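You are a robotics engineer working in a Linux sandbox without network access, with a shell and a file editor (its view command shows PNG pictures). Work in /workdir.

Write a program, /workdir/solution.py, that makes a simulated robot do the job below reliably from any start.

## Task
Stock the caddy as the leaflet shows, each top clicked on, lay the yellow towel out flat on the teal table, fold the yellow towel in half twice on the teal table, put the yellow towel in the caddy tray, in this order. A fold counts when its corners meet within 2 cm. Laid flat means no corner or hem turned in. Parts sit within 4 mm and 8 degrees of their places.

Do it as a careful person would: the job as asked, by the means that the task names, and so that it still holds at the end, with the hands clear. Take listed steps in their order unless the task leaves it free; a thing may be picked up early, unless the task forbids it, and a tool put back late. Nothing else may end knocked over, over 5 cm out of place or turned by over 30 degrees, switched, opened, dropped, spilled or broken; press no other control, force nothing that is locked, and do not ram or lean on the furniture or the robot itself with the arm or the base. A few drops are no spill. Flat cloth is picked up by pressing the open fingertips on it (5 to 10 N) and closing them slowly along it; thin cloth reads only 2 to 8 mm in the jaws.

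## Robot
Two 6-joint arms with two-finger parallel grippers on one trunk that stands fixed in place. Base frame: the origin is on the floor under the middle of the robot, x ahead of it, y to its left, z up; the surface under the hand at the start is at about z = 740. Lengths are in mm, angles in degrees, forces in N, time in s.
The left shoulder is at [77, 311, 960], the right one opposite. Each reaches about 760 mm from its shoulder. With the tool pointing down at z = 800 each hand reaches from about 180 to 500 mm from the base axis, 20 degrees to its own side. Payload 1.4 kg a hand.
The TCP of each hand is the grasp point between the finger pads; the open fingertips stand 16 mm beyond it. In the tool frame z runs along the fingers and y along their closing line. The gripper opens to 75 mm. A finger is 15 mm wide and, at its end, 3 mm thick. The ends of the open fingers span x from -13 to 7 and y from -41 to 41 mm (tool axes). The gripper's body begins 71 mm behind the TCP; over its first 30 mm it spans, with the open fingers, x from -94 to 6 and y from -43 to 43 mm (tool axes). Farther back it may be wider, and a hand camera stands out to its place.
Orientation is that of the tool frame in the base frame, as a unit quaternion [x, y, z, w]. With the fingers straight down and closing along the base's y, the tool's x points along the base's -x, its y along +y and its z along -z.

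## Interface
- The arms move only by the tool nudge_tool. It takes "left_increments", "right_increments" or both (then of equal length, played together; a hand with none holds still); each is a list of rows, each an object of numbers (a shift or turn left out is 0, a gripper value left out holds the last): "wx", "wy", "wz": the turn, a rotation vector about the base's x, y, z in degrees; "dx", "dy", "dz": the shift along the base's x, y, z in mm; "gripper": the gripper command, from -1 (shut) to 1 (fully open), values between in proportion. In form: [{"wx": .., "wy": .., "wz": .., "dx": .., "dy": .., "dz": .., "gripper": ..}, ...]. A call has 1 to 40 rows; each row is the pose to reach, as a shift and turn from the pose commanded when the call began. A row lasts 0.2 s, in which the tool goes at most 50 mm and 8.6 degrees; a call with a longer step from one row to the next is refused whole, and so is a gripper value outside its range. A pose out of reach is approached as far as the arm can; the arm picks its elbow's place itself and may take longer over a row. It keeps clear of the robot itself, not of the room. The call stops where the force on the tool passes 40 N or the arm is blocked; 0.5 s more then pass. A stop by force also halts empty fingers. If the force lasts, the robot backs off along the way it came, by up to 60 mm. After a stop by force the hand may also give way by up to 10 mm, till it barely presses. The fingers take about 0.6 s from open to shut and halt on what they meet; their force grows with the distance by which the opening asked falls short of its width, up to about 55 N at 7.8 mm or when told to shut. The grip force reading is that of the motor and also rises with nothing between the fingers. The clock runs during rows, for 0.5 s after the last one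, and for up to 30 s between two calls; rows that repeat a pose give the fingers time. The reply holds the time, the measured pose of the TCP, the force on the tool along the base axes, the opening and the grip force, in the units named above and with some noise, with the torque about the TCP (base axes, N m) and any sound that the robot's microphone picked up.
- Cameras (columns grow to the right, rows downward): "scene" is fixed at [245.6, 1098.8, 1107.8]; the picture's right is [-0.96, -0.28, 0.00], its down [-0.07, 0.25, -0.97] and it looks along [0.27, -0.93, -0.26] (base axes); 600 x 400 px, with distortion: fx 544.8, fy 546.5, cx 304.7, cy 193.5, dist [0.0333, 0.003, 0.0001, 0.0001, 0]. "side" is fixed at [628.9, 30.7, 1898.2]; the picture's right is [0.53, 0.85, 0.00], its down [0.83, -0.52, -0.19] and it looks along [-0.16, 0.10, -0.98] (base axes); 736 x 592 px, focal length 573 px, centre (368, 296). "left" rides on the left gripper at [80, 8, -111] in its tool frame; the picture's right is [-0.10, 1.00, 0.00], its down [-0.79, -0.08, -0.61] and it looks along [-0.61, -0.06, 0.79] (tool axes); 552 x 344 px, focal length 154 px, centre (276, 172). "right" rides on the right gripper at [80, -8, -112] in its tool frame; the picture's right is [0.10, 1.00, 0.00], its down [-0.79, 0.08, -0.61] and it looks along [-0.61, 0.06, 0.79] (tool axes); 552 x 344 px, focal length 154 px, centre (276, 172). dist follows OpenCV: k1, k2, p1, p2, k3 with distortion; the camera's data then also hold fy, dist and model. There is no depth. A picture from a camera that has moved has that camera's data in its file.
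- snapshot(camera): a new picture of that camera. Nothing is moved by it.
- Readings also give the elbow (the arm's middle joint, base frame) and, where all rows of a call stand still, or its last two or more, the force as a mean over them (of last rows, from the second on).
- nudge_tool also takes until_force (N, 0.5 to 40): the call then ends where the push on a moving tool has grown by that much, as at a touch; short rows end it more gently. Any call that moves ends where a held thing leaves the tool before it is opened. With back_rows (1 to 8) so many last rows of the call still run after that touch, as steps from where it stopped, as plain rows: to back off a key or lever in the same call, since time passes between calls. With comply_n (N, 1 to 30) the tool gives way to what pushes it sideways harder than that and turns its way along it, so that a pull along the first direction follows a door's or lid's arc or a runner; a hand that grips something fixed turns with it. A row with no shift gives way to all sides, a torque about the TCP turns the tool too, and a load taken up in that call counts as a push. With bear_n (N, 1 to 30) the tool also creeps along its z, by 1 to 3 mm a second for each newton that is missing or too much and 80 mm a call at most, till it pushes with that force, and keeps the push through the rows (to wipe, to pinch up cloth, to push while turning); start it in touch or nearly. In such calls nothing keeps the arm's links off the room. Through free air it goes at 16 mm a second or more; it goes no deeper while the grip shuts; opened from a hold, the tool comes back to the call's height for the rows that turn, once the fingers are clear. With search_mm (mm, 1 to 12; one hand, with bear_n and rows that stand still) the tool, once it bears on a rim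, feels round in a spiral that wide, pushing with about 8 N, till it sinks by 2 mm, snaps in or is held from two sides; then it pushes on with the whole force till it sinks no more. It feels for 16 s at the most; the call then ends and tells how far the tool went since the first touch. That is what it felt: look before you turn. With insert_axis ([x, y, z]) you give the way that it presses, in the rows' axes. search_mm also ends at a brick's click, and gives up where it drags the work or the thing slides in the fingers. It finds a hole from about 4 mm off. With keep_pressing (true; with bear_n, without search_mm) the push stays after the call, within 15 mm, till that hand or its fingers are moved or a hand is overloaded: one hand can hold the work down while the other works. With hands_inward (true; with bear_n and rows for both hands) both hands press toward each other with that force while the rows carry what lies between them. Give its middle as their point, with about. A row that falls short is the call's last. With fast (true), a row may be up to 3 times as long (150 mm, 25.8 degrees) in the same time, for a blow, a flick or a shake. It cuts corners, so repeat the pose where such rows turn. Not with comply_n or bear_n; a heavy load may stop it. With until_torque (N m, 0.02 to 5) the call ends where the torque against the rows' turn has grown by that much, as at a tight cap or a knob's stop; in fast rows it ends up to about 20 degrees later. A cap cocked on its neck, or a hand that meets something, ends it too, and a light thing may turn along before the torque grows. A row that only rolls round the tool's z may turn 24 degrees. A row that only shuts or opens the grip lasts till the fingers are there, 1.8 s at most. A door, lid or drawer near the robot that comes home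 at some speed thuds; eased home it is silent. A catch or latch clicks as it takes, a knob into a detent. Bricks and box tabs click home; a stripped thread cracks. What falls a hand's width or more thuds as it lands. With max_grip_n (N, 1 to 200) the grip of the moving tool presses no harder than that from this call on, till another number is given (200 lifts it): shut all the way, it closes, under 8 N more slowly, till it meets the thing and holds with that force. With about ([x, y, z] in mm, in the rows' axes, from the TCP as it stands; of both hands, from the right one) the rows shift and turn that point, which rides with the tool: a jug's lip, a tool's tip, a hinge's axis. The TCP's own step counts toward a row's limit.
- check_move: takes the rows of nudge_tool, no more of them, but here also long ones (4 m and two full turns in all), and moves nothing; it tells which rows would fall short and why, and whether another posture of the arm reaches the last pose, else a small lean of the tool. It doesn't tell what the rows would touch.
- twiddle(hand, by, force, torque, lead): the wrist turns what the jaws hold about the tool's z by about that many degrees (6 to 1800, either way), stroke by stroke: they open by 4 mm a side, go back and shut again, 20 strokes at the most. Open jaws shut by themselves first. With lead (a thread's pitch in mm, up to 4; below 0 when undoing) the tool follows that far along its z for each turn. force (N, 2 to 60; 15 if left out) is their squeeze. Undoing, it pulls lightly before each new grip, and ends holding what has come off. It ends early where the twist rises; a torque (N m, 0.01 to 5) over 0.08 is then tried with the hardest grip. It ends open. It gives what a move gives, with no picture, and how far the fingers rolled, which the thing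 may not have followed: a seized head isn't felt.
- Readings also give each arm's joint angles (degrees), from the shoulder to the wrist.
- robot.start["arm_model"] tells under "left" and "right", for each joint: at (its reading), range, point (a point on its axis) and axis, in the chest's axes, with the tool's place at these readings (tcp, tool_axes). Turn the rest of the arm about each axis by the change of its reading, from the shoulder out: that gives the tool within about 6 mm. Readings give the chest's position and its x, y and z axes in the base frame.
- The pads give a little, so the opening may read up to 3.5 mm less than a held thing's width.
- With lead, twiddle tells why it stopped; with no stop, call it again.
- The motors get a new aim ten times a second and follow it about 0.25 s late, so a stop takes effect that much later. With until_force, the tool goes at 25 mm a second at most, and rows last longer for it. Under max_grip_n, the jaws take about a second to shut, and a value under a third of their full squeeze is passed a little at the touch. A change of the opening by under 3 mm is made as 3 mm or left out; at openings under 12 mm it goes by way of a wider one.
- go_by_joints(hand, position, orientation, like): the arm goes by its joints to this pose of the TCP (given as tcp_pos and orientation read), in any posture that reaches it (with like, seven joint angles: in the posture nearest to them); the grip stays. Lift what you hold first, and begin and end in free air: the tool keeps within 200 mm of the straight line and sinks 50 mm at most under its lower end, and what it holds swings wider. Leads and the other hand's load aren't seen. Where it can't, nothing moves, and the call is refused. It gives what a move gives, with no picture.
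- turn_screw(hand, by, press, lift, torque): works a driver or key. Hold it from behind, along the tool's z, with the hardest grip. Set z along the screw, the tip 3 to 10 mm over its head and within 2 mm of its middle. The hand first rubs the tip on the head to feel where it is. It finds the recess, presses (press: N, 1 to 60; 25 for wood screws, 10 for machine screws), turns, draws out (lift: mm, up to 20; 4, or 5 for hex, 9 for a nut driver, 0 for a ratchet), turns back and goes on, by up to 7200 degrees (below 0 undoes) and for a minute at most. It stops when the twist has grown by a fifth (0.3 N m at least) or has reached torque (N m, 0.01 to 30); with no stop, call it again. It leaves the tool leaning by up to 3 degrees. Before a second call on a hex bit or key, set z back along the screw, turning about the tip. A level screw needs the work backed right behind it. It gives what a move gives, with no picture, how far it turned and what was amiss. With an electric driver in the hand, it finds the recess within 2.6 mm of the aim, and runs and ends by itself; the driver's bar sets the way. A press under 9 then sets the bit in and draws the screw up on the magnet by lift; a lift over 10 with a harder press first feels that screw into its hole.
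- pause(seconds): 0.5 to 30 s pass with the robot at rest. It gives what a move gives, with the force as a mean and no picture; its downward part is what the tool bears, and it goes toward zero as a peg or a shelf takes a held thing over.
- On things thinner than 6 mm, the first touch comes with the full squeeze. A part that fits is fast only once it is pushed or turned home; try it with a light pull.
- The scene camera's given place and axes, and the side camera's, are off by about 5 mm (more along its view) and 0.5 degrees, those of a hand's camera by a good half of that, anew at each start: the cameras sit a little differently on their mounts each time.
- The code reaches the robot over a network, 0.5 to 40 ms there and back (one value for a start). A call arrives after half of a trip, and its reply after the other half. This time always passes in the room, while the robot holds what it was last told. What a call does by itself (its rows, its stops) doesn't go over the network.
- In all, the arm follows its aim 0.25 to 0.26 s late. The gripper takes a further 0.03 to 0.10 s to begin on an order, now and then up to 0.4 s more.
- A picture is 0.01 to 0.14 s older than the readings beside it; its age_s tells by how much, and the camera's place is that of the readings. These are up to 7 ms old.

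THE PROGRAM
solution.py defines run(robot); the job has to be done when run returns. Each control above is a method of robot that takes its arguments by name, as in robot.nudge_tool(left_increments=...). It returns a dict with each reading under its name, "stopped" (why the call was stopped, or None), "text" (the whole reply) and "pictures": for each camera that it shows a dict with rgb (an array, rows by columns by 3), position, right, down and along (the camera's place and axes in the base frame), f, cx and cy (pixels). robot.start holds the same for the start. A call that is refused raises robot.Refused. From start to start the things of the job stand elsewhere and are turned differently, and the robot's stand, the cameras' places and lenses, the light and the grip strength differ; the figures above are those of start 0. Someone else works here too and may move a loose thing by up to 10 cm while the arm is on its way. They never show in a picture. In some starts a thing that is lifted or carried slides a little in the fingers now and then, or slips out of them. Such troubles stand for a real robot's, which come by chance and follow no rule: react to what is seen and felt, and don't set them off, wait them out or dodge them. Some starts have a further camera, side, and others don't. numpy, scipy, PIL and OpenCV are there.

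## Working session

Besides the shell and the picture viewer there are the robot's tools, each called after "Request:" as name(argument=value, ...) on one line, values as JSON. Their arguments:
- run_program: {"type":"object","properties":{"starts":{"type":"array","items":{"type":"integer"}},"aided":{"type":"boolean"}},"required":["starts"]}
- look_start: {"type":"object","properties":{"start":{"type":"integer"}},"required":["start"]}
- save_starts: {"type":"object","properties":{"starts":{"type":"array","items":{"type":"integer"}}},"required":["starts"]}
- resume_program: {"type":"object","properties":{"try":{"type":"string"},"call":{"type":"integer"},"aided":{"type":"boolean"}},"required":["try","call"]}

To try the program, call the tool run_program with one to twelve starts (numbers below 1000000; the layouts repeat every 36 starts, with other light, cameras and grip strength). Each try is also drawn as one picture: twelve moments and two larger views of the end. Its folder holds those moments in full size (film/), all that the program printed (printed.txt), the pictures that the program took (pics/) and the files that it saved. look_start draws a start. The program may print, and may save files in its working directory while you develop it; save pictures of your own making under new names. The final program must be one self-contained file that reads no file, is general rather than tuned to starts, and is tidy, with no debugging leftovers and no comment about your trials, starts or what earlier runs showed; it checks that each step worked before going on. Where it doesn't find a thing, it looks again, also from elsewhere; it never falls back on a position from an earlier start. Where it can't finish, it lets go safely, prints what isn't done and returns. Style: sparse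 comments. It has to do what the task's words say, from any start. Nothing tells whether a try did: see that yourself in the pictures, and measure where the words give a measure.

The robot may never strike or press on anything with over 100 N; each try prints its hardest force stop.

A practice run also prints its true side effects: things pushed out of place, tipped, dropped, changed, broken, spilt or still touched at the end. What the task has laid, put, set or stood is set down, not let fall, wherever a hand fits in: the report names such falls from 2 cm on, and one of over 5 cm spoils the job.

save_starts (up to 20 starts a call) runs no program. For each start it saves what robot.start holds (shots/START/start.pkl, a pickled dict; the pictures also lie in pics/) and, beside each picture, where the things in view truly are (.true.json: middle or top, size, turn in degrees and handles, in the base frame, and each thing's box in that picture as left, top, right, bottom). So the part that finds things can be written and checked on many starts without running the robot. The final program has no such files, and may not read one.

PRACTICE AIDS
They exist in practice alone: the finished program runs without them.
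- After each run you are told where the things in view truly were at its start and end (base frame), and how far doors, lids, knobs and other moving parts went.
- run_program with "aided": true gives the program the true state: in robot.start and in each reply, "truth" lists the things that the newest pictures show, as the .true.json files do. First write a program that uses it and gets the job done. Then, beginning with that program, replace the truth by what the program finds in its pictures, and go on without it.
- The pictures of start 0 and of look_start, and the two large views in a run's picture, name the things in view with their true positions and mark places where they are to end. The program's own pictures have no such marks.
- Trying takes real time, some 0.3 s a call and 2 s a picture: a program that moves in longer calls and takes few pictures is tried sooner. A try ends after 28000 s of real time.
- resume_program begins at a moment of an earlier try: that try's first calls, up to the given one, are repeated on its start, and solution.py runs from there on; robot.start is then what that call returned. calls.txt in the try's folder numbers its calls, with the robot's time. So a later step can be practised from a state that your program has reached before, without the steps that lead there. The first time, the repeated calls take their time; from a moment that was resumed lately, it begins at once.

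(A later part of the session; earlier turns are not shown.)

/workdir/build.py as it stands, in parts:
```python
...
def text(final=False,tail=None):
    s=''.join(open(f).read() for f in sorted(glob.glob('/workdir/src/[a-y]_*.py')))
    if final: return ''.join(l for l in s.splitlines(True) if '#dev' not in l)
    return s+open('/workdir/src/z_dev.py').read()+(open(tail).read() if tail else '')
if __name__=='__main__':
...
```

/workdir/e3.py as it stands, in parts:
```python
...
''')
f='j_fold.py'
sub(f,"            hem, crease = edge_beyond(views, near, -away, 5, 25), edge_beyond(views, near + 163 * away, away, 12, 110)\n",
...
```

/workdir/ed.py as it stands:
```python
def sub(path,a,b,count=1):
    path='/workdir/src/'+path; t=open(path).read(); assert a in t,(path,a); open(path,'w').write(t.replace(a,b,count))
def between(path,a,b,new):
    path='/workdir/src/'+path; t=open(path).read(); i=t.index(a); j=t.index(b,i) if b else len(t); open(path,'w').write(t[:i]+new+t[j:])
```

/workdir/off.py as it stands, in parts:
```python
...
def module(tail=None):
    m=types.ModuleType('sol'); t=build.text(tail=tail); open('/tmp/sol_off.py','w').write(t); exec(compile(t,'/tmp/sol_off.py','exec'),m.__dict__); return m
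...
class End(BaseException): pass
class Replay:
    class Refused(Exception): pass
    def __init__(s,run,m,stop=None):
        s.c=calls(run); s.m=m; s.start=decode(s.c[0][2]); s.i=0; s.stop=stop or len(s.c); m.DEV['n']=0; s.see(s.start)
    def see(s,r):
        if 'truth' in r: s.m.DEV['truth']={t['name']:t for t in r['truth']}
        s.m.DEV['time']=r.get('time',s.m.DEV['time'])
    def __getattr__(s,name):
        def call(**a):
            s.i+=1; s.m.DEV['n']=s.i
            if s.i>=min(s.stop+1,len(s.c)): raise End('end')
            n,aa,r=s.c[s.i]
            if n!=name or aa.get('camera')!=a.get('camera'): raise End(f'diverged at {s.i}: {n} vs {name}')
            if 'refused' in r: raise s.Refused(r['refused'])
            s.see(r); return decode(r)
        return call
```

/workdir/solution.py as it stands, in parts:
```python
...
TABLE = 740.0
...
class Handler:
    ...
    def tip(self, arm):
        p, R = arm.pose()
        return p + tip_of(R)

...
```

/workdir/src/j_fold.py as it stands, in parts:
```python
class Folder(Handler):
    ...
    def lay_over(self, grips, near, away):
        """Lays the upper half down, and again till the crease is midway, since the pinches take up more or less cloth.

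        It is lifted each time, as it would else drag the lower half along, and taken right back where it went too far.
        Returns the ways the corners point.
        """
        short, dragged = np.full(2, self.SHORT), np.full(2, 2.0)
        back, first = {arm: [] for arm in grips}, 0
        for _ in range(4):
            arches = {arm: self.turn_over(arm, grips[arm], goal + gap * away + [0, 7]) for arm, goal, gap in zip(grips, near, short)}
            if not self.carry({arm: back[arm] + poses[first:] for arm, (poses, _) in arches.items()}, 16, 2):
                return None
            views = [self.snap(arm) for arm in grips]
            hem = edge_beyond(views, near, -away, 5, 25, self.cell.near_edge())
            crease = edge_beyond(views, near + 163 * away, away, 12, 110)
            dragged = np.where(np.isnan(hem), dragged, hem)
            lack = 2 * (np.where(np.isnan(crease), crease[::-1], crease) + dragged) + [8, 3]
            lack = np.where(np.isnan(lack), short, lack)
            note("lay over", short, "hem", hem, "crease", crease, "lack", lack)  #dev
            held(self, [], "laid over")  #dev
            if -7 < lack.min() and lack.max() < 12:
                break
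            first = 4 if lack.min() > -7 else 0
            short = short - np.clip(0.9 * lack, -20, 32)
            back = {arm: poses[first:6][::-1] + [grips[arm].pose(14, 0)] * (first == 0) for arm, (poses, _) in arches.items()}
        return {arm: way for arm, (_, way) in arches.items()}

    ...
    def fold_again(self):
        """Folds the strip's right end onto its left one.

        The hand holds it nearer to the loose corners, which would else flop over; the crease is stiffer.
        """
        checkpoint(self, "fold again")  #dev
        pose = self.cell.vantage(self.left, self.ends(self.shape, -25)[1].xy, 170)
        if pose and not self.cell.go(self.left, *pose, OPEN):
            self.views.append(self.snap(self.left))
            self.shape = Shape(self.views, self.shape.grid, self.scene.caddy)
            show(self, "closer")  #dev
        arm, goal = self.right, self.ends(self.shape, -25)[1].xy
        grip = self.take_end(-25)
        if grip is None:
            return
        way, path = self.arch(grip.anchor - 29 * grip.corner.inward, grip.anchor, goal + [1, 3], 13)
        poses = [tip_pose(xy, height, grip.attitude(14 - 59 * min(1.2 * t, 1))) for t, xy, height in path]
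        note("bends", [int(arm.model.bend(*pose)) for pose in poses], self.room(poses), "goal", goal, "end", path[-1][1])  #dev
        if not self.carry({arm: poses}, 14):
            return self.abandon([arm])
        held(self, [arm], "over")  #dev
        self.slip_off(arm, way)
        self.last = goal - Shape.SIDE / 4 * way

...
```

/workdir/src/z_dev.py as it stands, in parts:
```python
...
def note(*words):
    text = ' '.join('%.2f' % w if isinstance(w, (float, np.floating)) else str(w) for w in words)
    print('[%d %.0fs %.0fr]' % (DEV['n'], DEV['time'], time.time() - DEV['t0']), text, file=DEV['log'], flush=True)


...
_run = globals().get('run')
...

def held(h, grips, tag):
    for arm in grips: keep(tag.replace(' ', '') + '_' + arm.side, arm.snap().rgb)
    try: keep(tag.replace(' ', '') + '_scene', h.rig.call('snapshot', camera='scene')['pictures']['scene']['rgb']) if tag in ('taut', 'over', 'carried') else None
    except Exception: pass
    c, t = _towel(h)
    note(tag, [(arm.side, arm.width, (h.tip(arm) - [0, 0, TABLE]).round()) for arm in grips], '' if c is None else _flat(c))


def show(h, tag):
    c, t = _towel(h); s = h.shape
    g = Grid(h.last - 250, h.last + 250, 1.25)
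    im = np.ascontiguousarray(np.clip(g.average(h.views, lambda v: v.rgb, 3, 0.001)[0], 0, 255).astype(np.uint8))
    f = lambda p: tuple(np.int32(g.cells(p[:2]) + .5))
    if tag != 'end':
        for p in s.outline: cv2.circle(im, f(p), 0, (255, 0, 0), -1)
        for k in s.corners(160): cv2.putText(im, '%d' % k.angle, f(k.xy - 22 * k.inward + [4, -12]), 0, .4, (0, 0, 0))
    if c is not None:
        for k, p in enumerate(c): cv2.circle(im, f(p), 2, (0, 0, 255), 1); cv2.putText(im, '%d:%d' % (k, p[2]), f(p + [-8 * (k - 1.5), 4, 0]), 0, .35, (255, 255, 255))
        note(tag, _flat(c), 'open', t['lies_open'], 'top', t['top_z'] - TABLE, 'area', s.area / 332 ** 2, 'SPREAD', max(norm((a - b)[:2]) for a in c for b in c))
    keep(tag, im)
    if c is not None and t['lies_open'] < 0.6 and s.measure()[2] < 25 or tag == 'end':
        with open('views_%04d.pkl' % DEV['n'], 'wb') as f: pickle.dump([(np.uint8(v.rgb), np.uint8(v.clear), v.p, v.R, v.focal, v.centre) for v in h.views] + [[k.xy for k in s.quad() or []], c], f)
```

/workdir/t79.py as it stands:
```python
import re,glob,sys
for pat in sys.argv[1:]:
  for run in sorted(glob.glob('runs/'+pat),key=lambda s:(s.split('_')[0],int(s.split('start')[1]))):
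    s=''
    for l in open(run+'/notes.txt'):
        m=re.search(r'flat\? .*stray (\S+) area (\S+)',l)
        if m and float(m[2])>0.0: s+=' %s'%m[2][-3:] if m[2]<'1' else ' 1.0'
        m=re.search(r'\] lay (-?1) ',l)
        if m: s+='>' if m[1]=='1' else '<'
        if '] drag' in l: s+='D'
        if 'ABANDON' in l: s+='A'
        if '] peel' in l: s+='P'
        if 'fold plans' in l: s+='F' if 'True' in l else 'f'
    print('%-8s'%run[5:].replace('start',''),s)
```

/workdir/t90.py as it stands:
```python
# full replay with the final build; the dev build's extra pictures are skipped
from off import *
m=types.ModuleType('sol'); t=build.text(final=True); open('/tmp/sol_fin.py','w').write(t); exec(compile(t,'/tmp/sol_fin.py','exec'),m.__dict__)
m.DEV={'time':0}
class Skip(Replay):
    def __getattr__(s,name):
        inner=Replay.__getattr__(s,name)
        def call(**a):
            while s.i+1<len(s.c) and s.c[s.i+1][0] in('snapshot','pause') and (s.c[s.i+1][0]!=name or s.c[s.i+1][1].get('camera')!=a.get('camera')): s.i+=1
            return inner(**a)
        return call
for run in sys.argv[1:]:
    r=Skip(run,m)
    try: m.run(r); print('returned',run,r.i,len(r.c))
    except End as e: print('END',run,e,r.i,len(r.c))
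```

```bash
cd /workdir && cp -r src src_v041 && cat > e101.py <<'EOF'
from ed import *
sub('j_fold.py','''goal + gap * away + [0, 7])
                      for arm, goal, gap in zip(grips, near, short)}''','''goal + gap * away)
                      for arm, goal, gap in zip(grips, near + [(0, 6), (0, 10)], short)}''')
sub('j_fold.py','+ dragged) + [8, 3]','+ dragged) + [8, 7]')
sub('j_fold.py','if -7 < lack.min() and lack.max() < 12:','if -6 < lack.min() and lack.max() < 12:')
sub('j_fold.py','first = 4 if lack.min() > -7 else 0','first = 4 if lack.min() > -6 else 0')
sub('j_fold.py','goal + [1, 3], 13)','goal + [2, 5], 13)')
between('z_dev.py','def held(h, grips, tag):','def show(','''def held(h, grips, tag):
    note(tag, [(arm.side, arm.width, (h.tip(arm) - [0, 0, TABLE]).round()) for arm in grips])


''')
EOF
python3 e101.py && sed -i 's/^class Replay:/class Replay0:/' /dev/null; python3 build.py && python3 t90.py 040_start326 && cat > t97.py <<'EOF'
from off import *
m=module()
class Skip(Replay):
    def __getattr__(s,name):
        inner=Replay.__getattr__(s,name)
        def call(**a):
            while s.i+1<len(s.c) and s.c[s.i+1][0] in('snapshot','pause') and (s.c[s.i+1][0]!=name or s.c[s.i+1][1].get('camera')!=a.get('camera')): s.i+=1
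            return inner(**a)
        return call
for run in sys.argv[1:]:
    r=Skip(run,m)
    try: m._run(r); print('returned',run,r.i,len(r.c))
    except End as e: print('END',run,e,r.i,len(r.c))
EOF
python3 t97.py 040_start351 | tail -22 | cut -c1-170; tail -3 solution.py | cut -c1-100
```

```text
returned 040_start326 357 358
[193 278s 26r] pair 2.15 [642.3 -64.7] [ 426.7 -293.8] inf
[193 278s 27r] pair 1.51 [642.3 -64.7] [ 612.3 -288.1] inf
[193 278s 28r] pair 1.27 [642.3 -64.7] [ 461.7 -222.2] inf
[193 278s 28r] pair 1.21 [642.3 -64.7] [ 487. -179.] inf
[197 291s 30r] agrees [0. 0.]
[197 291s 30r] take right yaw 9 tilt 37 al 0.87 bite 36.00 [642.3 -64.7] moved [0.8 1.1] angle 91 true 3 at [  7.5 -41.1   3. ]
[199 298s 30r] shut [(3.2, array([3.9, 9.7, 3.4]), np.float64(8.0))]
[200 300s 30r] taken [('right', 3.2, array([644., -94.,  10.]))]
[200 300s 30r] drag right [638.  -77.1] [-77.3 153.4]
[209 315s 33r] shape (549 -136 3) (475 -295 3) (742 -118 3) (583 64 3) open 0.58 top 47.00 area 0.57 SPREAD 374.89
[209 315s 33r] flat? [0. 0. 0. 0.] stray inf area 0.57 None
[209 315s 34r] pair 3.16 [ 744.4 -120.4] [ 472.8 -299.4] inf
[209 315s 35r] pair 2.33 [550.9  84.4] [ 744.4 -120.4] inf
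[209 315s 36r] pair 1.47 [550.9  84.4] [ 459.6 -220.7] 15.63
[209 315s 36r] pair 1.38 [550.9  84.4] [ 455.5 -142. ] 15.93
[209 315s 37r] pair 1.28 [ 455.5 -142. ] [ 472.8 -299.4] 21.89
[212 327s 37r] agrees [0. 0.]
[212 327s 37r] take right yaw 70 tilt 0 al 0.97 bite 36.00 [ 455.5 -142. ] moved [0.9 0.1] angle 126 true 0 at [92.2  6.2  3. ]
[215 336s 37r] shut [(3.8, array([  -8.3, -119.3,    6.8]), np.float64(-1.1))]
[217 339s 37r] taken [('right', 3.8, array([ 386., -294.,    5.]))]
[217 339s 37r] drag right [ 470.8 -143.1] [-91.5   4.6]
END 040_start351 diverged at 231: nudge_tool vs snapshot 231 343
    keep(tag, im)
    if c is not None and t['lies_open'] < 0.6 and s.measure()[2] < 25 or tag == 'end':
        with open('views_%04d.pkl' % DEV['n'], 'wb') as f: pickle.dump([(np.uint8(v.rgb), np.uint8(v
sed: couldn't edit /dev/null: not a regular file
```

```bash
cd /workdir && python3 t97.py 040_start326 | tail -8 | cut -c1-170
```

```text
[344 594s 63r] taken [('left', 11.0, array([ 347., -200.,   13.]))]
[347 603s 63r] carried [('left', 10.4, array([420., 133., 265.]))]
[347 603s 63r] bends [83, 64, 59, 48, 50, 52, 53, 52, 51, 48, 52, 69, 87, 97, 110, 118, 123, 125, 124] 10.34 90.11
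[350 610s 63r] in tray [('left', 10.2, array([317., 235.,  23.]))]
[356 618s 64r] end (282 262 11) (285 265 32) (291 273 22) (285 272 14) open 0.23 top 53.00 area 0.27 SPREAD 14.21
[356 618s 64r] stowed? 151.67 [[-88.1  73.9]
 [-79.1  74.1]]
returned 040_start326 357 358
```

Request:
run_program(starts=[397,402,404,405,407,410,415,417,420,422,425,431], aided=true)

```text
start 397: the program ran to its end; ended at 464 s after 261 calls; force stops 0; side effects: none; picture: runs/042_start397/film.png
truly, at the start (base frame, mm): wax tin middle [453.0, -47.0, 760.0], turned 180.0 degrees; wax applicator middle [251.0, 84.0, 759.0], turned 173.0 degrees; polish bottle middle [398.0, 85.0, 789.0], turned -176.0 degrees; wax tin lid middle [370.0, -4.0, 746.0], turned 10.0 degrees; polish cap middle [296.0, 28.0, 750.0], turned 14.0 degrees; applicator grip middle [491.0, 131.0, 754.0], turned -27.0 degrees; yellow towel middle [350.0, -308.0, 762.0], its own corners [[354.0, -295.0, 743.0], [233.0, -405.0, 755.0], [391.0, -390.0, 783.0], [445.0, -209.0, 744.0]], 29% lying open; teal table top [491.0, 0.0, 740.0], turned -90.0 degrees; caddy tray top [320.0, 340.0, 748.0], turned -90.0 degrees; waxing caddy middle [320.0, 305.0, 755.0], turned -90.0 degrees
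truly, at the end (base frame, mm): wax tin middle [247.0, 193.0, 768.0], turned 146.0 degrees; wax applicator middle [320.0, 193.0, 767.0], turned 109.0 degrees; polish bottle middle [392.0, 193.0, 797.0], turned -162.0 degrees; wax tin lid middle [247.0, 193.0, 784.0], turned 85.0 degrees; polish cap middle [392.0, 193.0, 842.0], turned 45.0 degrees; applicator grip middle [320.0, 193.0, 790.0], turned -119.0 degrees; yellow towel middle [303.0, 336.0, 763.0], its own corners [[245.0, 425.0, 769.0], [251.0, 434.0, 760.0], [252.0, 435.0, 753.0], [249.0, 425.0, 751.0]], 24% lying open; teal table top [491.0, 0.0, 740.0], turned -90.0 degrees; caddy tray top [320.0, 340.0, 748.0], turned -90.0 degrees; waxing caddy middle [320.0, 305.0, 755.0], turned -90.0 degrees; leaflet middle [600.0, 447.0, 873.0], turned -93.0 degrees

start 402: the program ran to its end; ended at 479 s after 278 calls; force stops 0; side effects: none; picture: runs/042_start402/film.png
truly, at the start (base frame, mm): wax tin middle [408.0, 51.0, 760.0], turned 51.0 degrees; wax applicator middle [492.0, -54.0, 759.0], turned -90.0 degrees; polish bottle middle [561.0, 113.0, 789.0], turned 72.0 degrees; wax tin lid middle [344.0, -53.0, 746.0], turned -87.0 degrees; polish cap middle [250.0, -9.0, 750.0], turned 172.0 degrees; applicator grip middle [265.0, -84.0, 754.0], turned -42.0 degrees; yellow towel middle [368.0, -283.0, 760.0], its own corners [[370.0, -282.0, 743.0], [299.0, -427.0, 746.0], [451.0, -365.0, 743.0], [419.0, -139.0, 743.0]], 36% lying open; teal table top [541.0, -50.0, 740.0], turned -90.0 degrees; caddy tray top [370.0, 290.0, 748.0], turned -90.0 degrees; waxing caddy middle [370.0, 255.0, 755.0], turned -90.0 degrees
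truly, at the end (base frame, mm): wax tin middle [299.0, 142.0, 768.0], turned 38.0 degrees; wax applicator middle [371.0, 141.0, 767.0], turned -79.0 degrees; polish bottle middle [441.0, 142.0, 797.0], turned 70.0 degrees; wax tin lid middle [299.0, 142.0, 784.0], turned -69.0 degrees; polish cap middle [441.0, 142.0, 842.0], turned -153.0 degrees; applicator grip middle [371.0, 141.0, 790.0], turned -7.0 degrees; yellow towel middle [355.0, 282.0, 763.0], its own corners [[296.0, 374.0, 772.0], [302.0, 378.0, 759.0], [301.0, 378.0, 753.0], [291.0, 368.0, 751.0]], 24% lying open; teal table top [541.0, -50.0, 740.0], turned -90.0 degrees; caddy tray top [370.0, 290.0, 748.0], turned -90.0 degrees; waxing caddy middle [370.0, 255.0, 755.0], turned -90.0 degrees

start 404: the program ran to its end; ended at 798 s after 423 calls; force stops 0; side effects: none; picture: runs/042_start404/film.png
truly, at the start (base frame, mm): wax tin middle [455.0, 94.0, 760.0], turned 22.0 degrees; wax applicator middle [610.0, -48.0, 759.0], turned 108.0 degrees; polish bottle middle [539.0, -50.0, 789.0], turned -11.0 degrees; wax tin lid middle [643.0, 107.0, 746.0], turned 119.0 degrees; polish cap middle [296.0, 126.0, 750.0], turned -32.0 degrees; applicator grip middle [380.0, 73.0, 754.0], turned 77.0 degrees; yellow towel middle [407.0, -285.0, 760.0], its own corners [[408.0, -284.0, 743.0], [322.0, -419.0, 743.0], [527.0, -295.0, 746.0], [468.0, -142.0, 743.0]], 37% lying open; teal table top [591.0, 0.0, 740.0], turned -90.0 degrees; caddy tray top [420.0, 340.0, 748.0], turned -90.0 degrees; waxing caddy middle [420.0, 305.0, 755.0], turned -90.0 degrees
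truly, at the end (base frame, mm): wax tin middle [349.0, 192.0, 768.0], turned -1.0 degrees; wax applicator middle [421.0, 192.0, 767.0], turned 177.0 degrees; polish bottle middle [492.0, 192.0, 797.0], turned 42.0 degrees; wax tin lid middle [349.0, 192.0, 784.0], turned 117.0 degrees; polish cap middle [492.0, 192.0, 842.0], turned 35.0 degrees; applicator grip middle [421.0, 192.0, 790.0], turned 96.0 degrees; yellow towel middle [405.0, 334.0, 764.0], its own corners [[339.0, 430.0, 751.0], [345.0, 407.0, 751.0], [348.0, 418.0, 766.0], [343.0, 431.0, 757.0]], 25% lying open; teal table top [591.0, 0.0, 740.0], turned -90.0 degrees; caddy tray top [420.0, 340.0, 748.0], turned -90.0 degrees; waxing caddy middle [420.0, 305.0, 755.0], turned -90.0 degrees

start 405: the program ran to its end; ended at 526 s after 285 calls; force stops 0; side effects: none; picture: runs/042_start405/film.png
truly, at the start (base frame, mm): wax tin middle [401.0, 40.0, 760.0], turned 67.0 degrees; wax applicator middle [279.0, -28.0, 759.0], turned -112.0 degrees; polish bottle middle [552.0, -118.0, 789.0], turned 166.0 degrees; wax tin lid middle [545.0, 92.0, 746.0], turned 37.0 degrees; polish cap middle [470.0, 45.0, 750.0], turned 34.0 degrees; applicator grip middle [453.0, -30.0, 754.0], turned -165.0 degrees; yellow towel middle [455.0, -324.0, 760.0], its own corners [[453.0, -326.0, 743.0], [416.0, -478.0, 743.0], [571.0, -379.0, 752.0], [475.0, -164.0, 743.0]], 40% lying open; teal table top [541.0, -50.0, 740.0], turned -90.0 degrees; caddy tray top [370.0, 290.0, 748.0], turned -90.0 degrees; waxing caddy middle [370.0, 255.0, 755.0], turned -90.0 degrees; leaflet middle [697.0, 401.0, 873.0], turned -76.0 degrees
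truly, at the end (base frame, mm): wax tin middle [298.0, 143.0, 768.0], turned 55.0 degrees; wax applicator middle [369.0, 143.0, 767.0], turned -80.0 degrees; polish bottle middle [442.0, 143.0, 797.0], turned -97.0 degrees; wax tin lid middle [298.0, 143.0, 784.0], turned 11.0 degrees; polish cap middle [442.0, 143.0, 842.0], turned 43.0 degrees; applicator grip middle [369.0, 143.0, 790.0], turned -136.0 degrees; yellow towel middle [355.0, 284.0, 765.0], its own corners [[286.0, 365.0, 769.0], [290.0, 380.0, 760.0], [295.0, 375.0, 755.0], [298.0, 369.0, 751.0]], 23% lying open; teal table top [541.0, -50.0, 740.0], turned -90.0 degrees; caddy tray top [370.0, 290.0, 748.0], turned -90.0 degrees; waxing caddy middle [370.0, 255.0, 755.0], turned -90.0 degrees; leaflet middle [697.0, 401.0, 873.0], turned -76.0 degrees

start 407: the program ran to its end; ended at 496 s after 287 calls; force stops 0; side effects: none; picture: runs/042_start407/film.png
truly, at the start (base frame, mm): wax tin middle [380.0, 36.0, 760.0], turned -68.0 degrees; wax applicator middle [275.0, 54.0, 759.0], turned -156.0 degrees; polish bottle middle [531.0, 128.0, 789.0], turned -84.0 degrees; wax tin lid middle [272.0, -104.0, 746.0], turned 14.0 degrees; polish cap middle [586.0, 31.0, 750.0], turned 174.0 degrees; applicator grip middle [445.0, -50.0, 754.0], turned 1.0 degrees; yellow towel middle [365.0, -273.0, 759.0], its own corners [[356.0, -273.0, 742.0], [321.0, -438.0, 743.0], [492.0, -321.0, 743.0], [410.0, -124.0, 743.0]], 40% lying open; teal table top [541.0, 0.0, 740.0], turned -90.0 degrees; caddy tray top [370.0, 340.0, 748.0], turned -90.0 degrees; waxing caddy middle [370.0, 305.0, 755.0], turned -90.0 degrees
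truly, at the end (base frame, mm): wax tin middle [299.0, 192.0, 768.0], turned -94.0 degrees; wax applicator middle [370.0, 191.0, 767.0], turned -110.0 degrees; polish bottle middle [441.0, 192.0, 797.0], turned -78.0 degrees; wax tin lid middle [299.0, 192.0, 784.0], turned 53.0 degrees; polish cap middle [441.0, 192.0, 842.0], turned -174.0 degrees; applicator grip middle [370.0, 191.0, 790.0], turned 25.0 degrees; yellow towel middle [359.0, 330.0, 764.0], its own corners [[295.0, 418.0, 757.0], [304.0, 429.0, 768.0], [288.0, 413.0, 773.0], [295.0, 416.0, 751.0]], 24% lying open; teal table top [541.0, 0.0, 740.0], turned -90.0 degrees; caddy tray top [370.0, 340.0, 748.0], turned -90.0 degrees; waxing caddy middle [370.0, 305.0, 755.0], turned -90.0 degrees; leaflet middle [675.0, 423.0, 873.0], turned -92.0 degrees

start 410: the program ran to its end; ended at 1029 s after 506 calls; force stops 0; side effects: none; picture: runs/042_start410/film.png
truly, at the start (base frame, mm): wax tin middle [657.0, 16.0, 760.0], turned 4.0 degrees; wax applicator middle [348.0, 75.0, 759.0], turned -174.0 degrees; polish bottle middle [510.0, 46.0, 789.0], turned -69.0 degrees; wax tin lid middle [615.0, 143.0, 746.0], turned -102.0 degrees; polish cap middle [429.0, 13.0, 750.0], turned 84.0 degrees; applicator grip middle [411.0, -99.0, 754.0], turned -123.0 degrees; yellow towel middle [429.0, -271.0, 761.0], its own corners [[432.0, -257.0, 743.0], [319.0, -378.0, 754.0], [476.0, -350.0, 765.0], [493.0, -146.0, 743.0]], 31% lying open; teal table top [591.0, 0.0, 740.0], turned -90.0 degrees; caddy tray top [420.0, 340.0, 748.0], turned -90.0 degrees; waxing caddy middle [420.0, 305.0, 755.0], turned -90.0 degrees
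truly, at the end (base frame, mm): wax tin middle [348.0, 192.0, 768.0], turned 3.0 degrees; wax applicator middle [420.0, 192.0, 767.0], turned -137.0 degrees; polish bottle middle [491.0, 192.0, 797.0], turned -53.0 degrees; wax tin lid middle [348.0, 192.0, 784.0], turned -167.0 degrees; polish cap middle [491.0, 192.0, 842.0], turned 108.0 degrees; applicator grip middle [420.0, 192.0, 790.0], turned -91.0 degrees; yellow towel middle [406.0, 332.0, 764.0], its own corners [[346.0, 427.0, 754.0], [340.0, 416.0, 751.0], [343.0, 420.0, 769.0], [353.0, 429.0, 762.0]], 24% lying open; teal table top [591.0, 0.0, 740.0], turned -90.0 degrees; caddy tray top [420.0, 340.0, 748.0], turned -90.0 degrees; waxing caddy middle [420.0, 305.0, 755.0], turned -90.0 degrees

start 415: the program ran to its end; ended at 589 s after 322 calls; force stops 0; side effects: none; picture: runs/042_start415/film.png
truly, at the start (base frame, mm): wax tin middle [484.0, 104.0, 760.0], turned -71.0 degrees; wax applicator middle [332.0, 71.0, 759.0], turned -102.0 degrees; polish bottle middle [626.0, 107.0, 789.0], turned -22.0 degrees; wax tin lid middle [462.0, 6.0, 746.0], turned -141.0 degrees; polish cap middle [339.0, -70.0, 750.0], turned 50.0 degrees; applicator grip middle [606.0, -15.0, 754.0], turned 44.0 degrees; yellow towel middle [413.0, -294.0, 761.0], its own corners [[423.0, -293.0, 743.0], [308.0, -403.0, 752.0], [439.0, -377.0, 760.0], [486.0, -168.0, 743.0]], 31% lying open; teal table top [591.0, 0.0, 740.0], turned -90.0 degrees; caddy tray top [420.0, 340.0, 748.0], turned -90.0 degrees; waxing caddy middle [420.0, 305.0, 755.0], turned -90.0 degrees
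truly, at the end (base frame, mm): wax tin middle [349.0, 193.0, 768.0], turned -81.0 degrees; wax applicator middle [421.0, 192.0, 767.0], turned -64.0 degrees; polish bottle middle [491.0, 192.0, 797.0], turned -17.0 degrees; wax tin lid middle [349.0, 193.0, 784.0], turned -124.0 degrees; polish cap middle [491.0, 192.0, 842.0], turned 89.0 degrees; applicator grip middle [421.0, 192.0, 790.0], turned 84.0 degrees; yellow towel middle [405.0, 331.0, 764.0], its own corners [[341.0, 422.0, 753.0], [349.0, 427.0, 755.0], [334.0, 413.0, 772.0], [344.0, 412.0, 751.0]], 24% lying open; teal table top [591.0, 0.0, 740.0], turned -90.0 degrees; caddy tray top [420.0, 340.0, 748.0], turned -90.0 degrees; waxing caddy middle [420.0, 305.0, 755.0], turned -90.0 degrees

start 417: the program ran to its end; ended at 465 s after 274 calls; force stops 0; side effects: none; picture: runs/042_start417/film.png
truly, at the start (base frame, mm): wax tin middle [435.0, 85.0, 760.0], turned -157.0 degrees; wax applicator middle [332.0, 94.0, 759.0], turned 26.0 degrees; polish bottle middle [598.0, 74.0, 789.0], turned -148.0 degrees; wax tin lid middle [517.0, 63.0, 746.0], turned -7.0 degrees; polish cap middle [570.0, 185.0, 750.0], turned 113.0 degrees; applicator grip middle [331.0, 4.0, 754.0], turned -62.0 degrees; yellow towel middle [394.0, -241.0, 764.0], its own corners [[408.0, -244.0, 743.0], [299.0, -301.0, 743.0], [415.0, -325.0, 779.0], [492.0, -97.0, 743.0]], 31% lying open; teal table top [591.0, 0.0, 740.0], turned -90.0 degrees; caddy tray top [420.0, 340.0, 748.0], turned -90.0 degrees; waxing caddy middle [420.0, 305.0, 755.0], turned -90.0 degrees
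truly, at the end (base frame, mm): wax tin middle [348.0, 193.0, 768.0], turned -177.0 degrees; wax applicator middle [421.0, 193.0, 767.0], turned 57.0 degrees; polish bottle middle [491.0, 192.0, 797.0], turned -138.0 degrees; wax tin lid middle [348.0, 193.0, 784.0], turned 75.0 degrees; polish cap middle [491.0, 192.0, 842.0], turned -174.0 degrees; applicator grip middle [421.0, 193.0, 790.0], turned -30.0 degrees; yellow towel middle [405.0, 331.0, 764.0], its own corners [[335.0, 417.0, 755.0], [350.0, 425.0, 759.0], [335.0, 408.0, 770.0], [343.0, 414.0, 751.0]], 24% lying open; teal table top [591.0, 0.0, 740.0], turned -90.0 degrees; caddy tray top [420.0, 340.0, 748.0], turned -90.0 degrees; waxing caddy middle [420.0, 305.0, 755.0], turned -90.0 degrees

start 420: the program ran to its end; ended at 480 s after 267 calls; force stops 0; side effects: none; picture: runs/042_start420/film.png
truly, at the start (base frame, mm): wax tin middle [656.0, 20.0, 760.0], turned 1.0 degrees; wax applicator middle [335.0, -100.0, 759.0], turned -32.0 degrees; polish bottle middle [512.0, 96.0, 789.0], turned 158.0 degrees; wax tin lid middle [396.0, 42.0, 746.0], turned -54.0 degrees; polish cap middle [589.0, 87.0, 750.0], turned -180.0 degrees; applicator grip middle [324.0, 119.0, 754.0], turned 29.0 degrees; yellow towel middle [487.0, -283.0, 760.0], its own corners [[486.0, -272.0, 743.0], [460.0, -428.0, 743.0], [599.0, -345.0, 743.0], [503.0, -123.0, 743.0]], 35% lying open; teal table top [591.0, 0.0, 740.0], turned -90.0 degrees; caddy tray top [420.0, 340.0, 748.0], turned -90.0 degrees; waxing caddy middle [420.0, 305.0, 755.0], turned -90.0 degrees
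truly, at the end (base frame, mm): wax tin middle [348.0, 192.0, 768.0], turned -24.0 degrees; wax applicator middle [420.0, 192.0, 767.0], turned 22.0 degrees; polish bottle middle [492.0, 192.0, 797.0], turned 169.0 degrees; wax tin lid middle [348.0, 192.0, 784.0], turned -37.0 degrees; polish cap middle [492.0, 192.0, 842.0], turned -172.0 degrees; applicator grip middle [420.0, 192.0, 790.0], turned 78.0 degrees; yellow towel middle [406.0, 334.0, 764.0], its own corners [[336.0, 418.0, 771.0], [344.0, 425.0, 758.0], [342.0, 426.0, 751.0], [340.0, 410.0, 751.0]], 24% lying open; teal table top [591.0, 0.0, 740.0], turned -90.0 degrees; caddy tray top [420.0, 340.0, 748.0], turned -90.0 degrees; waxing caddy middle [420.0, 305.0, 755.0], turned -90.0 degrees

start 422: the program ran to its end; ended at 534 s after 285 calls; force stops 0; side effects: none; picture: runs/042_start422/film.png
truly, at the start (base frame, mm): wax tin middle [625.0, 126.0, 760.0], turned 176.0 degrees; wax applicator middle [319.0, 75.0, 759.0], turned 59.0 degrees; polish bottle middle [468.0, 79.0, 789.0], turned -103.0 degrees; wax tin lid middle [488.0, -13.0, 746.0], turned 76.0 degrees; polish cap middle [390.0, 82.0, 750.0], turned -21.0 degrees; applicator grip middle [594.0, -2.0, 754.0], turned 71.0 degrees; yellow towel middle [513.0, -270.0, 761.0], its own corners [[522.0, -277.0, 743.0], [384.0, -359.0, 754.0], [535.0, -354.0, 780.0], [614.0, -173.0, 743.0]], 31% lying open; teal table top [591.0, 0.0, 740.0], turned -90.0 degrees; caddy tray top [420.0, 340.0, 748.0], turned -90.0 degrees; waxing caddy middle [420.0, 305.0, 755.0], turned -90.0 degrees
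truly, at the end (base frame, mm): wax tin middle [348.0, 193.0, 768.0], turned 143.0 degrees; wax applicator middle [419.0, 192.0, 767.0], turned 99.0 degrees; polish bottle middle [491.0, 193.0, 797.0], turned -88.0 degrees; wax tin lid middle [348.0, 193.0, 784.0], turned 166.0 degrees; polish cap middle [491.0, 193.0, 842.0], turned -2.0 degrees; applicator grip middle [419.0, 192.0, 790.0], turned 84.0 degrees; yellow towel middle [410.0, 333.0, 763.0], its own corners [[344.0, 416.0, 771.0], [356.0, 429.0, 757.0], [346.0, 423.0, 756.0], [343.0, 420.0, 751.0]], 25% lying open; teal table top [591.0, 0.0, 740.0], turned -90.0 degrees; caddy tray top [420.0, 340.0, 748.0], turned -90.0 degrees; waxing caddy middle [420.0, 305.0, 755.0], turned -90.0 degrees

start 425: the program ran to its end; ended at 451 s after 258 calls; force stops 0; side effects: none; picture: runs/042_start425/film.png
truly, at the start (base frame, mm): wax tin middle [424.0, 112.0, 760.0], turned -82.0 degrees; wax applicator middle [336.0, 52.0, 759.0], turned 122.0 degrees; polish bottle middle [526.0, 96.0, 789.0], turned -72.0 degrees; wax tin lid middle [518.0, -21.0, 746.0], turned -57.0 degrees; polish cap middle [589.0, 83.0, 750.0], turned -127.0 degrees; applicator grip middle [391.0, -118.0, 754.0], turned -79.0 degrees; yellow towel middle [458.0, -290.0, 759.0], its own corners [[455.0, -294.0, 743.0], [433.0, -448.0, 752.0], [589.0, -343.0, 743.0], [480.0, -135.0, 743.0]], 39% lying open; teal table top [591.0, 0.0, 740.0], turned -90.0 degrees; caddy tray top [420.0, 340.0, 748.0], turned -90.0 degrees; waxing caddy middle [420.0, 305.0, 755.0], turned -90.0 degrees
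truly, at the end (base frame, mm): wax tin middle [348.0, 193.0, 768.0], turned -75.0 degrees; wax applicator middle [419.0, 192.0, 767.0], turned 163.0 degrees; polish bottle middle [491.0, 192.0, 797.0], turned -63.0 degrees; wax tin lid middle [348.0, 193.0, 784.0], turned -88.0 degrees; polish cap middle [491.0, 192.0, 842.0], turned -118.0 degrees; applicator grip middle [419.0, 192.0, 790.0], turned -44.0 degrees; yellow towel middle [408.0, 335.0, 763.0], its own corners [[342.0, 419.0, 770.0], [348.0, 428.0, 757.0], [344.0, 425.0, 753.0], [341.0, 416.0, 751.0]], 24% lying open; teal table top [591.0, 0.0, 740.0], turned -90.0 degrees; caddy tray top [420.0, 340.0, 748.0], turned -90.0 degrees; waxing caddy middle [420.0, 305.0, 755.0], turned -90.0 degrees

start 431: the program ran to its end; ended at 558 s after 303 calls; force stops 0; side effects: none; picture: runs/042_start431/film.png
truly, at the start (base frame, mm): wax tin middle [368.0, 137.0, 760.0], turned -177.0 degrees; wax applicator middle [552.0, 6.0, 759.0], turned -91.0 degrees; polish bottle middle [617.0, 225.0, 789.0], turned -15.0 degrees; wax tin lid middle [404.0, -16.0, 746.0], turned -55.0 degrees; polish cap middle [544.0, 91.0, 750.0], turned 141.0 degrees; applicator grip middle [482.0, 52.0, 754.0], turned -117.0 degrees; yellow towel middle [523.0, -221.0, 762.0], its own corners [[528.0, -207.0, 743.0], [418.0, -327.0, 751.0], [547.0, -302.0, 760.0], [599.0, -101.0, 743.0]], 30% lying open; teal table top [591.0, 50.0, 740.0], turned -90.0 degrees; caddy tray top [420.0, 390.0, 748.0], turned -90.0 degrees; waxing caddy middle [420.0, 355.0, 755.0], turned -90.0 degrees
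truly, at the end (base frame, mm): wax tin middle [347.0, 242.0, 768.0], turned 169.0 degrees; wax applicator middle [420.0, 243.0, 767.0], turned -80.0 degrees; polish bottle middle [493.0, 243.0, 797.0], turned -16.0 degrees; wax tin lid middle [347.0, 242.0, 784.0], turned 37.0 degrees; polish cap middle [493.0, 243.0, 842.0], turned 157.0 degrees; applicator grip middle [420.0, 243.0, 790.0], turned -95.0 degrees; yellow towel middle [413.0, 384.0, 763.0], its own corners [[342.0, 466.0, 768.0], [356.0, 481.0, 758.0], [352.0, 477.0, 754.0], [346.0, 467.0, 751.0]], 24% lying open; teal table top [591.0, 50.0, 740.0], turned -90.0 degrees; caddy tray top [420.0, 390.0, 748.0], turned -90.0 degrees; waxing caddy middle [420.0, 355.0, 755.0], turned -90.0 degrees
```

```bash
cd /workdir && python3 t92.py '042*'; python3 t96.py '042*' | cut -c1-230; python3 t79.py '042*'; cat runs/042*/printed.txt
```

```text
042_397  half S-T ( -4  10) U-B (  5   0) | aside ( -2   5) (  6   0) | quarter T,S,U (  3  -8) (  4   2) (  3   1) 10 | end ( -4   0) (  2   9) (  3  10) 12
042_402  half S-T ( -3  14) U-B (  8   4) | aside ( -5  11) (  8   5) | quarter T,S,U ( 11   1) (  9   6) (  9   5) 11 | end (  5   6) ( 11  10) ( 10  10) 14
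042_404  half S-T (-12  12) U-B (-11   4) | aside (-14   8) ( -9   2) | quarter T,S,U (  7  -4) ( -4   5) ( -9   2) 17 | end (  3  11) ( -2  24) ( -6  23) 24
042_405  half S-T ( -2   2) U-B ( -2   3) | aside ( -3   2) ( -1   1) | quarter T,S,U (  0  -9) ( -4   4) ( -2   0) 13 | end (-12  -4) ( -8  11) ( -3   6) 15
042_407  half S-T (  4  10) U-B (  3  -3) | aside (  8   5) (  4  -4) | quarter T,S,U (  1  -3) (  9   9) (  1  -2) 14 | end ( -7  -3) (  9  13) (  0   2) 22
042_410  half S-T (  0  15) U-B ( 10  -3) | aside ( -3  10) ( 11  -4) | quarter T,S,U (  8  -2) ( 10   6) (  4   2) 11 | end (  3   4) ( 13  13) (  6  11) 18
042_415  half S-T (  5  13) U-B ( -4   7) | aside (  2  13) ( -4   5) | quarter T,S,U (  4   2) (  8  13) ( -4   4) 15 | end (-10   1) (  5  15) ( -3  10) 20
042_417  half S-T (  1   9) U-B ( -4  -4) | aside (  4   7) ( -4  -5) | quarter T,S,U (  5 -10) ( 10   6) ( -3  -5) 17 | end ( -8  -6) (  7  11) ( -8   3) 22
042_420  half S-T (  2  14) U-B ( -4   4) | aside ( -1  12) ( -3   3) | quarter T,S,U (  2  -7) (  4   0) ( -3   3) 11 | end ( -4   8) (  4  15) (  2  16) 16
042_422  half S-T (  5   9) U-B (  7   1) | aside (  5   7) (  8   0) | quarter T,S,U ( 10  -8) ( 16   4) (  7  -2) 16 | end (  1  -4) ( 13   9) (  3   3) 17
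042_425  half S-T ( -1  17) U-B ( -3   7) | aside ( -2  13) (  1   5) | quarter T,S,U (  8  -1) (  7   7) (  1   5)  9 | end (  1   3) (  7  12) (  3   9) 13
042_431  half S-T ( -1  11) U-B (  9   1) | aside (  0   8) (  9   0) | quarter T,S,U (  2  -5) (  7   7) (  6   4) 13 | end ( -4  -1) ( 10  14) (  6  10) 20
042* 12 
 med [-0. 12.  0.  2. -2.  8.  2.  0.  4. -4.  8.  6.  1.  2. 13. -4.  0.  7. 12.  2. 10. 18.] 
 sd  [4. 4. 6. 4. 5. 3. 6. 3. 3. 4. 5. 3. 5. 3. 3. 5. 5. 6. 4. 5. 6. 4.]
042_397  true [ 5. -4.] raw [-0.5  3.9] diff [ 5.5 -7.9] hem [ 5.9 -3.3] crease [-5.7  5.8] | tries [17. 17.]>[33. 33.] [-12. -12.]>[ 8. 12.]
042_402  true [ 8. -3.] raw [-1.2  3.2] diff [ 9.2 -6.2] hem [ 8.8 -2.3] crease [-8.9  4.4] | tries [17. 17.]>[14. 31.] [  4. -11.]>[ 8. 11.]
042_404  true [-5. -9.] raw [-8.7 -3.1] diff [ 3.7 -5.9] hem [16.   2.9] crease [-19.9  -3.9] | tries [17. 17.]>[33. 40.] [-12. -15.]>[10. 13.] [-22. -26.]>[0. 5.]
042_404  true [-11. -12.] raw [-8.8 -4.4] diff [-2.2 -7.6] hem [ 0.8 -2.9] crease [-4.7  1.2] | tries [17. 17.]>[0. 4.]
042_405  true [-2. -2.] raw [-0.6 -3.6] diff [-1.4  1.6] hem [6.4 1.4] crease [-6.2 -2.7] | tries [17. 17.]>[25.  9.] [-5.  9.]>[12.  6.] [-16.   4.]>[8. 4.]
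042_407  true [3. 4.] raw [-12.1   3.8] diff [15.1  0.2] hem [4.1 6.8] crease [-9.6 -4.4] | tries [17. 17.]>[38. 13.] [-15.   6.]>[-3. 12.]
042_410  true [  2. -12.] raw [ 1.2 -4.5] diff [ 0.8 -7.5] hem [19.2 -0.8] crease [-18.1  -0.9] | tries [17. 17.]>[ 7. 44.] [ 11. -15.]>[11. 12.] [  1. -26.]>[10.  4.]
042_410  true [-2. -3.] raw [-2.7 -1.5] diff [ 0.7 -1.5] hem [21.  -0.3] crease [-21.9   0. ] | tries [17. 17.]>[ 3. 25.] [14. -6.]>[6. 6.]
042_410  true [10.  0.] raw [-4.1 -0.4] diff [14.1  0.4] hem [ 9.6 -1. ] crease [-11.2   1.2] | tries [17. 17.]>[-8. 10.] [24.  8.]>[22. 19.] [ 5. -9.]>[5. 8.]
042_415  true [-4.  5.] raw [-2.   2.2] diff [-2.   2.8] hem [ 8.2 -2.3] crease [-8.7  4. ] | tries [17. 17.]>[ 7. 10.]
042_417  true [-4.  1.] raw [-3.7  1. ] diff [-0.3  0. ] hem [3.7 0.2] crease [-5.1  0.8] | tries [17. 17.]>[5. 9.]
042_420  true [-4.  2.] raw [-4.5 -9.8] diff [ 0.5 11.8] hem [15.8  0.6] crease [-17.6  -5. ] | tries [17. 17.]>[ 6. 15.] [12.  4.]>[ 4. -2.]
042_422  true [7. 5.] raw [2.5 1.4] diff [4.5 3.6] hem [ 1.1 -2.3] crease [0.7 3.5] | tries [17. 17.]>[12.  9.]
042_425  true [-3. -1.] raw [-4.5 -3.8] diff [1.5 2.8] hem [14.1  2.6] crease [-15.9  -4. ] | tries [17. 17.]>[ 5. 14.] [13.  5.]>[4. 4.]
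042_431  true [ 9. -1.] raw [-0.8 -1.1] diff [9.8 0.1] hem [7.4 3.4] crease [-7.4 -3.4] | tries [17. 17.]>[37. 33.] [-15. -12.]>[8. 7.]
L true sd 5.986651818838306 raw sd 3.8487516013493113 diff 3.966666666666667 5.4784020379020095 slope [0.7 2.9]
R true sd 5.291502622129181 raw sd 3.7002462380525736 diff -0.8866666666666668 5.233082796550764 slope [ 0.5 -1.4]
042_397   .28< .48> .99F .50 .51 .26
042_402   .34< .49> .88> .98F .52 .51 .27
042_404   .35< .50> .83> 1.0F .51> .52P .38 .38> .85< 1.0F .51 .51 .27
042_405   .39< .49> 1.0F .51 .51 .26
042_407   .39< .48> .94< 1.0F .51 .51 .26
042_410   .31< .50> .99F .51P .33 .33 .32< .64> .99F .51 .50 .27 .25 .31> .78< 1.0F .51 .50 .27
042_415   .30< .50> .94< 1.0F .51 .50 .26 .26
042_417   .28< .60> 1.0F .51 .51 .27
042_420   .34< .48> .98F .51 .50 .27
042_422   .31D .68D .78< .78> 1.0F .52 .51 .27
042_425   .38< .50> .99F .51 .51 .26
042_431   .29< .49> 1.0F .52 .51 .27
```

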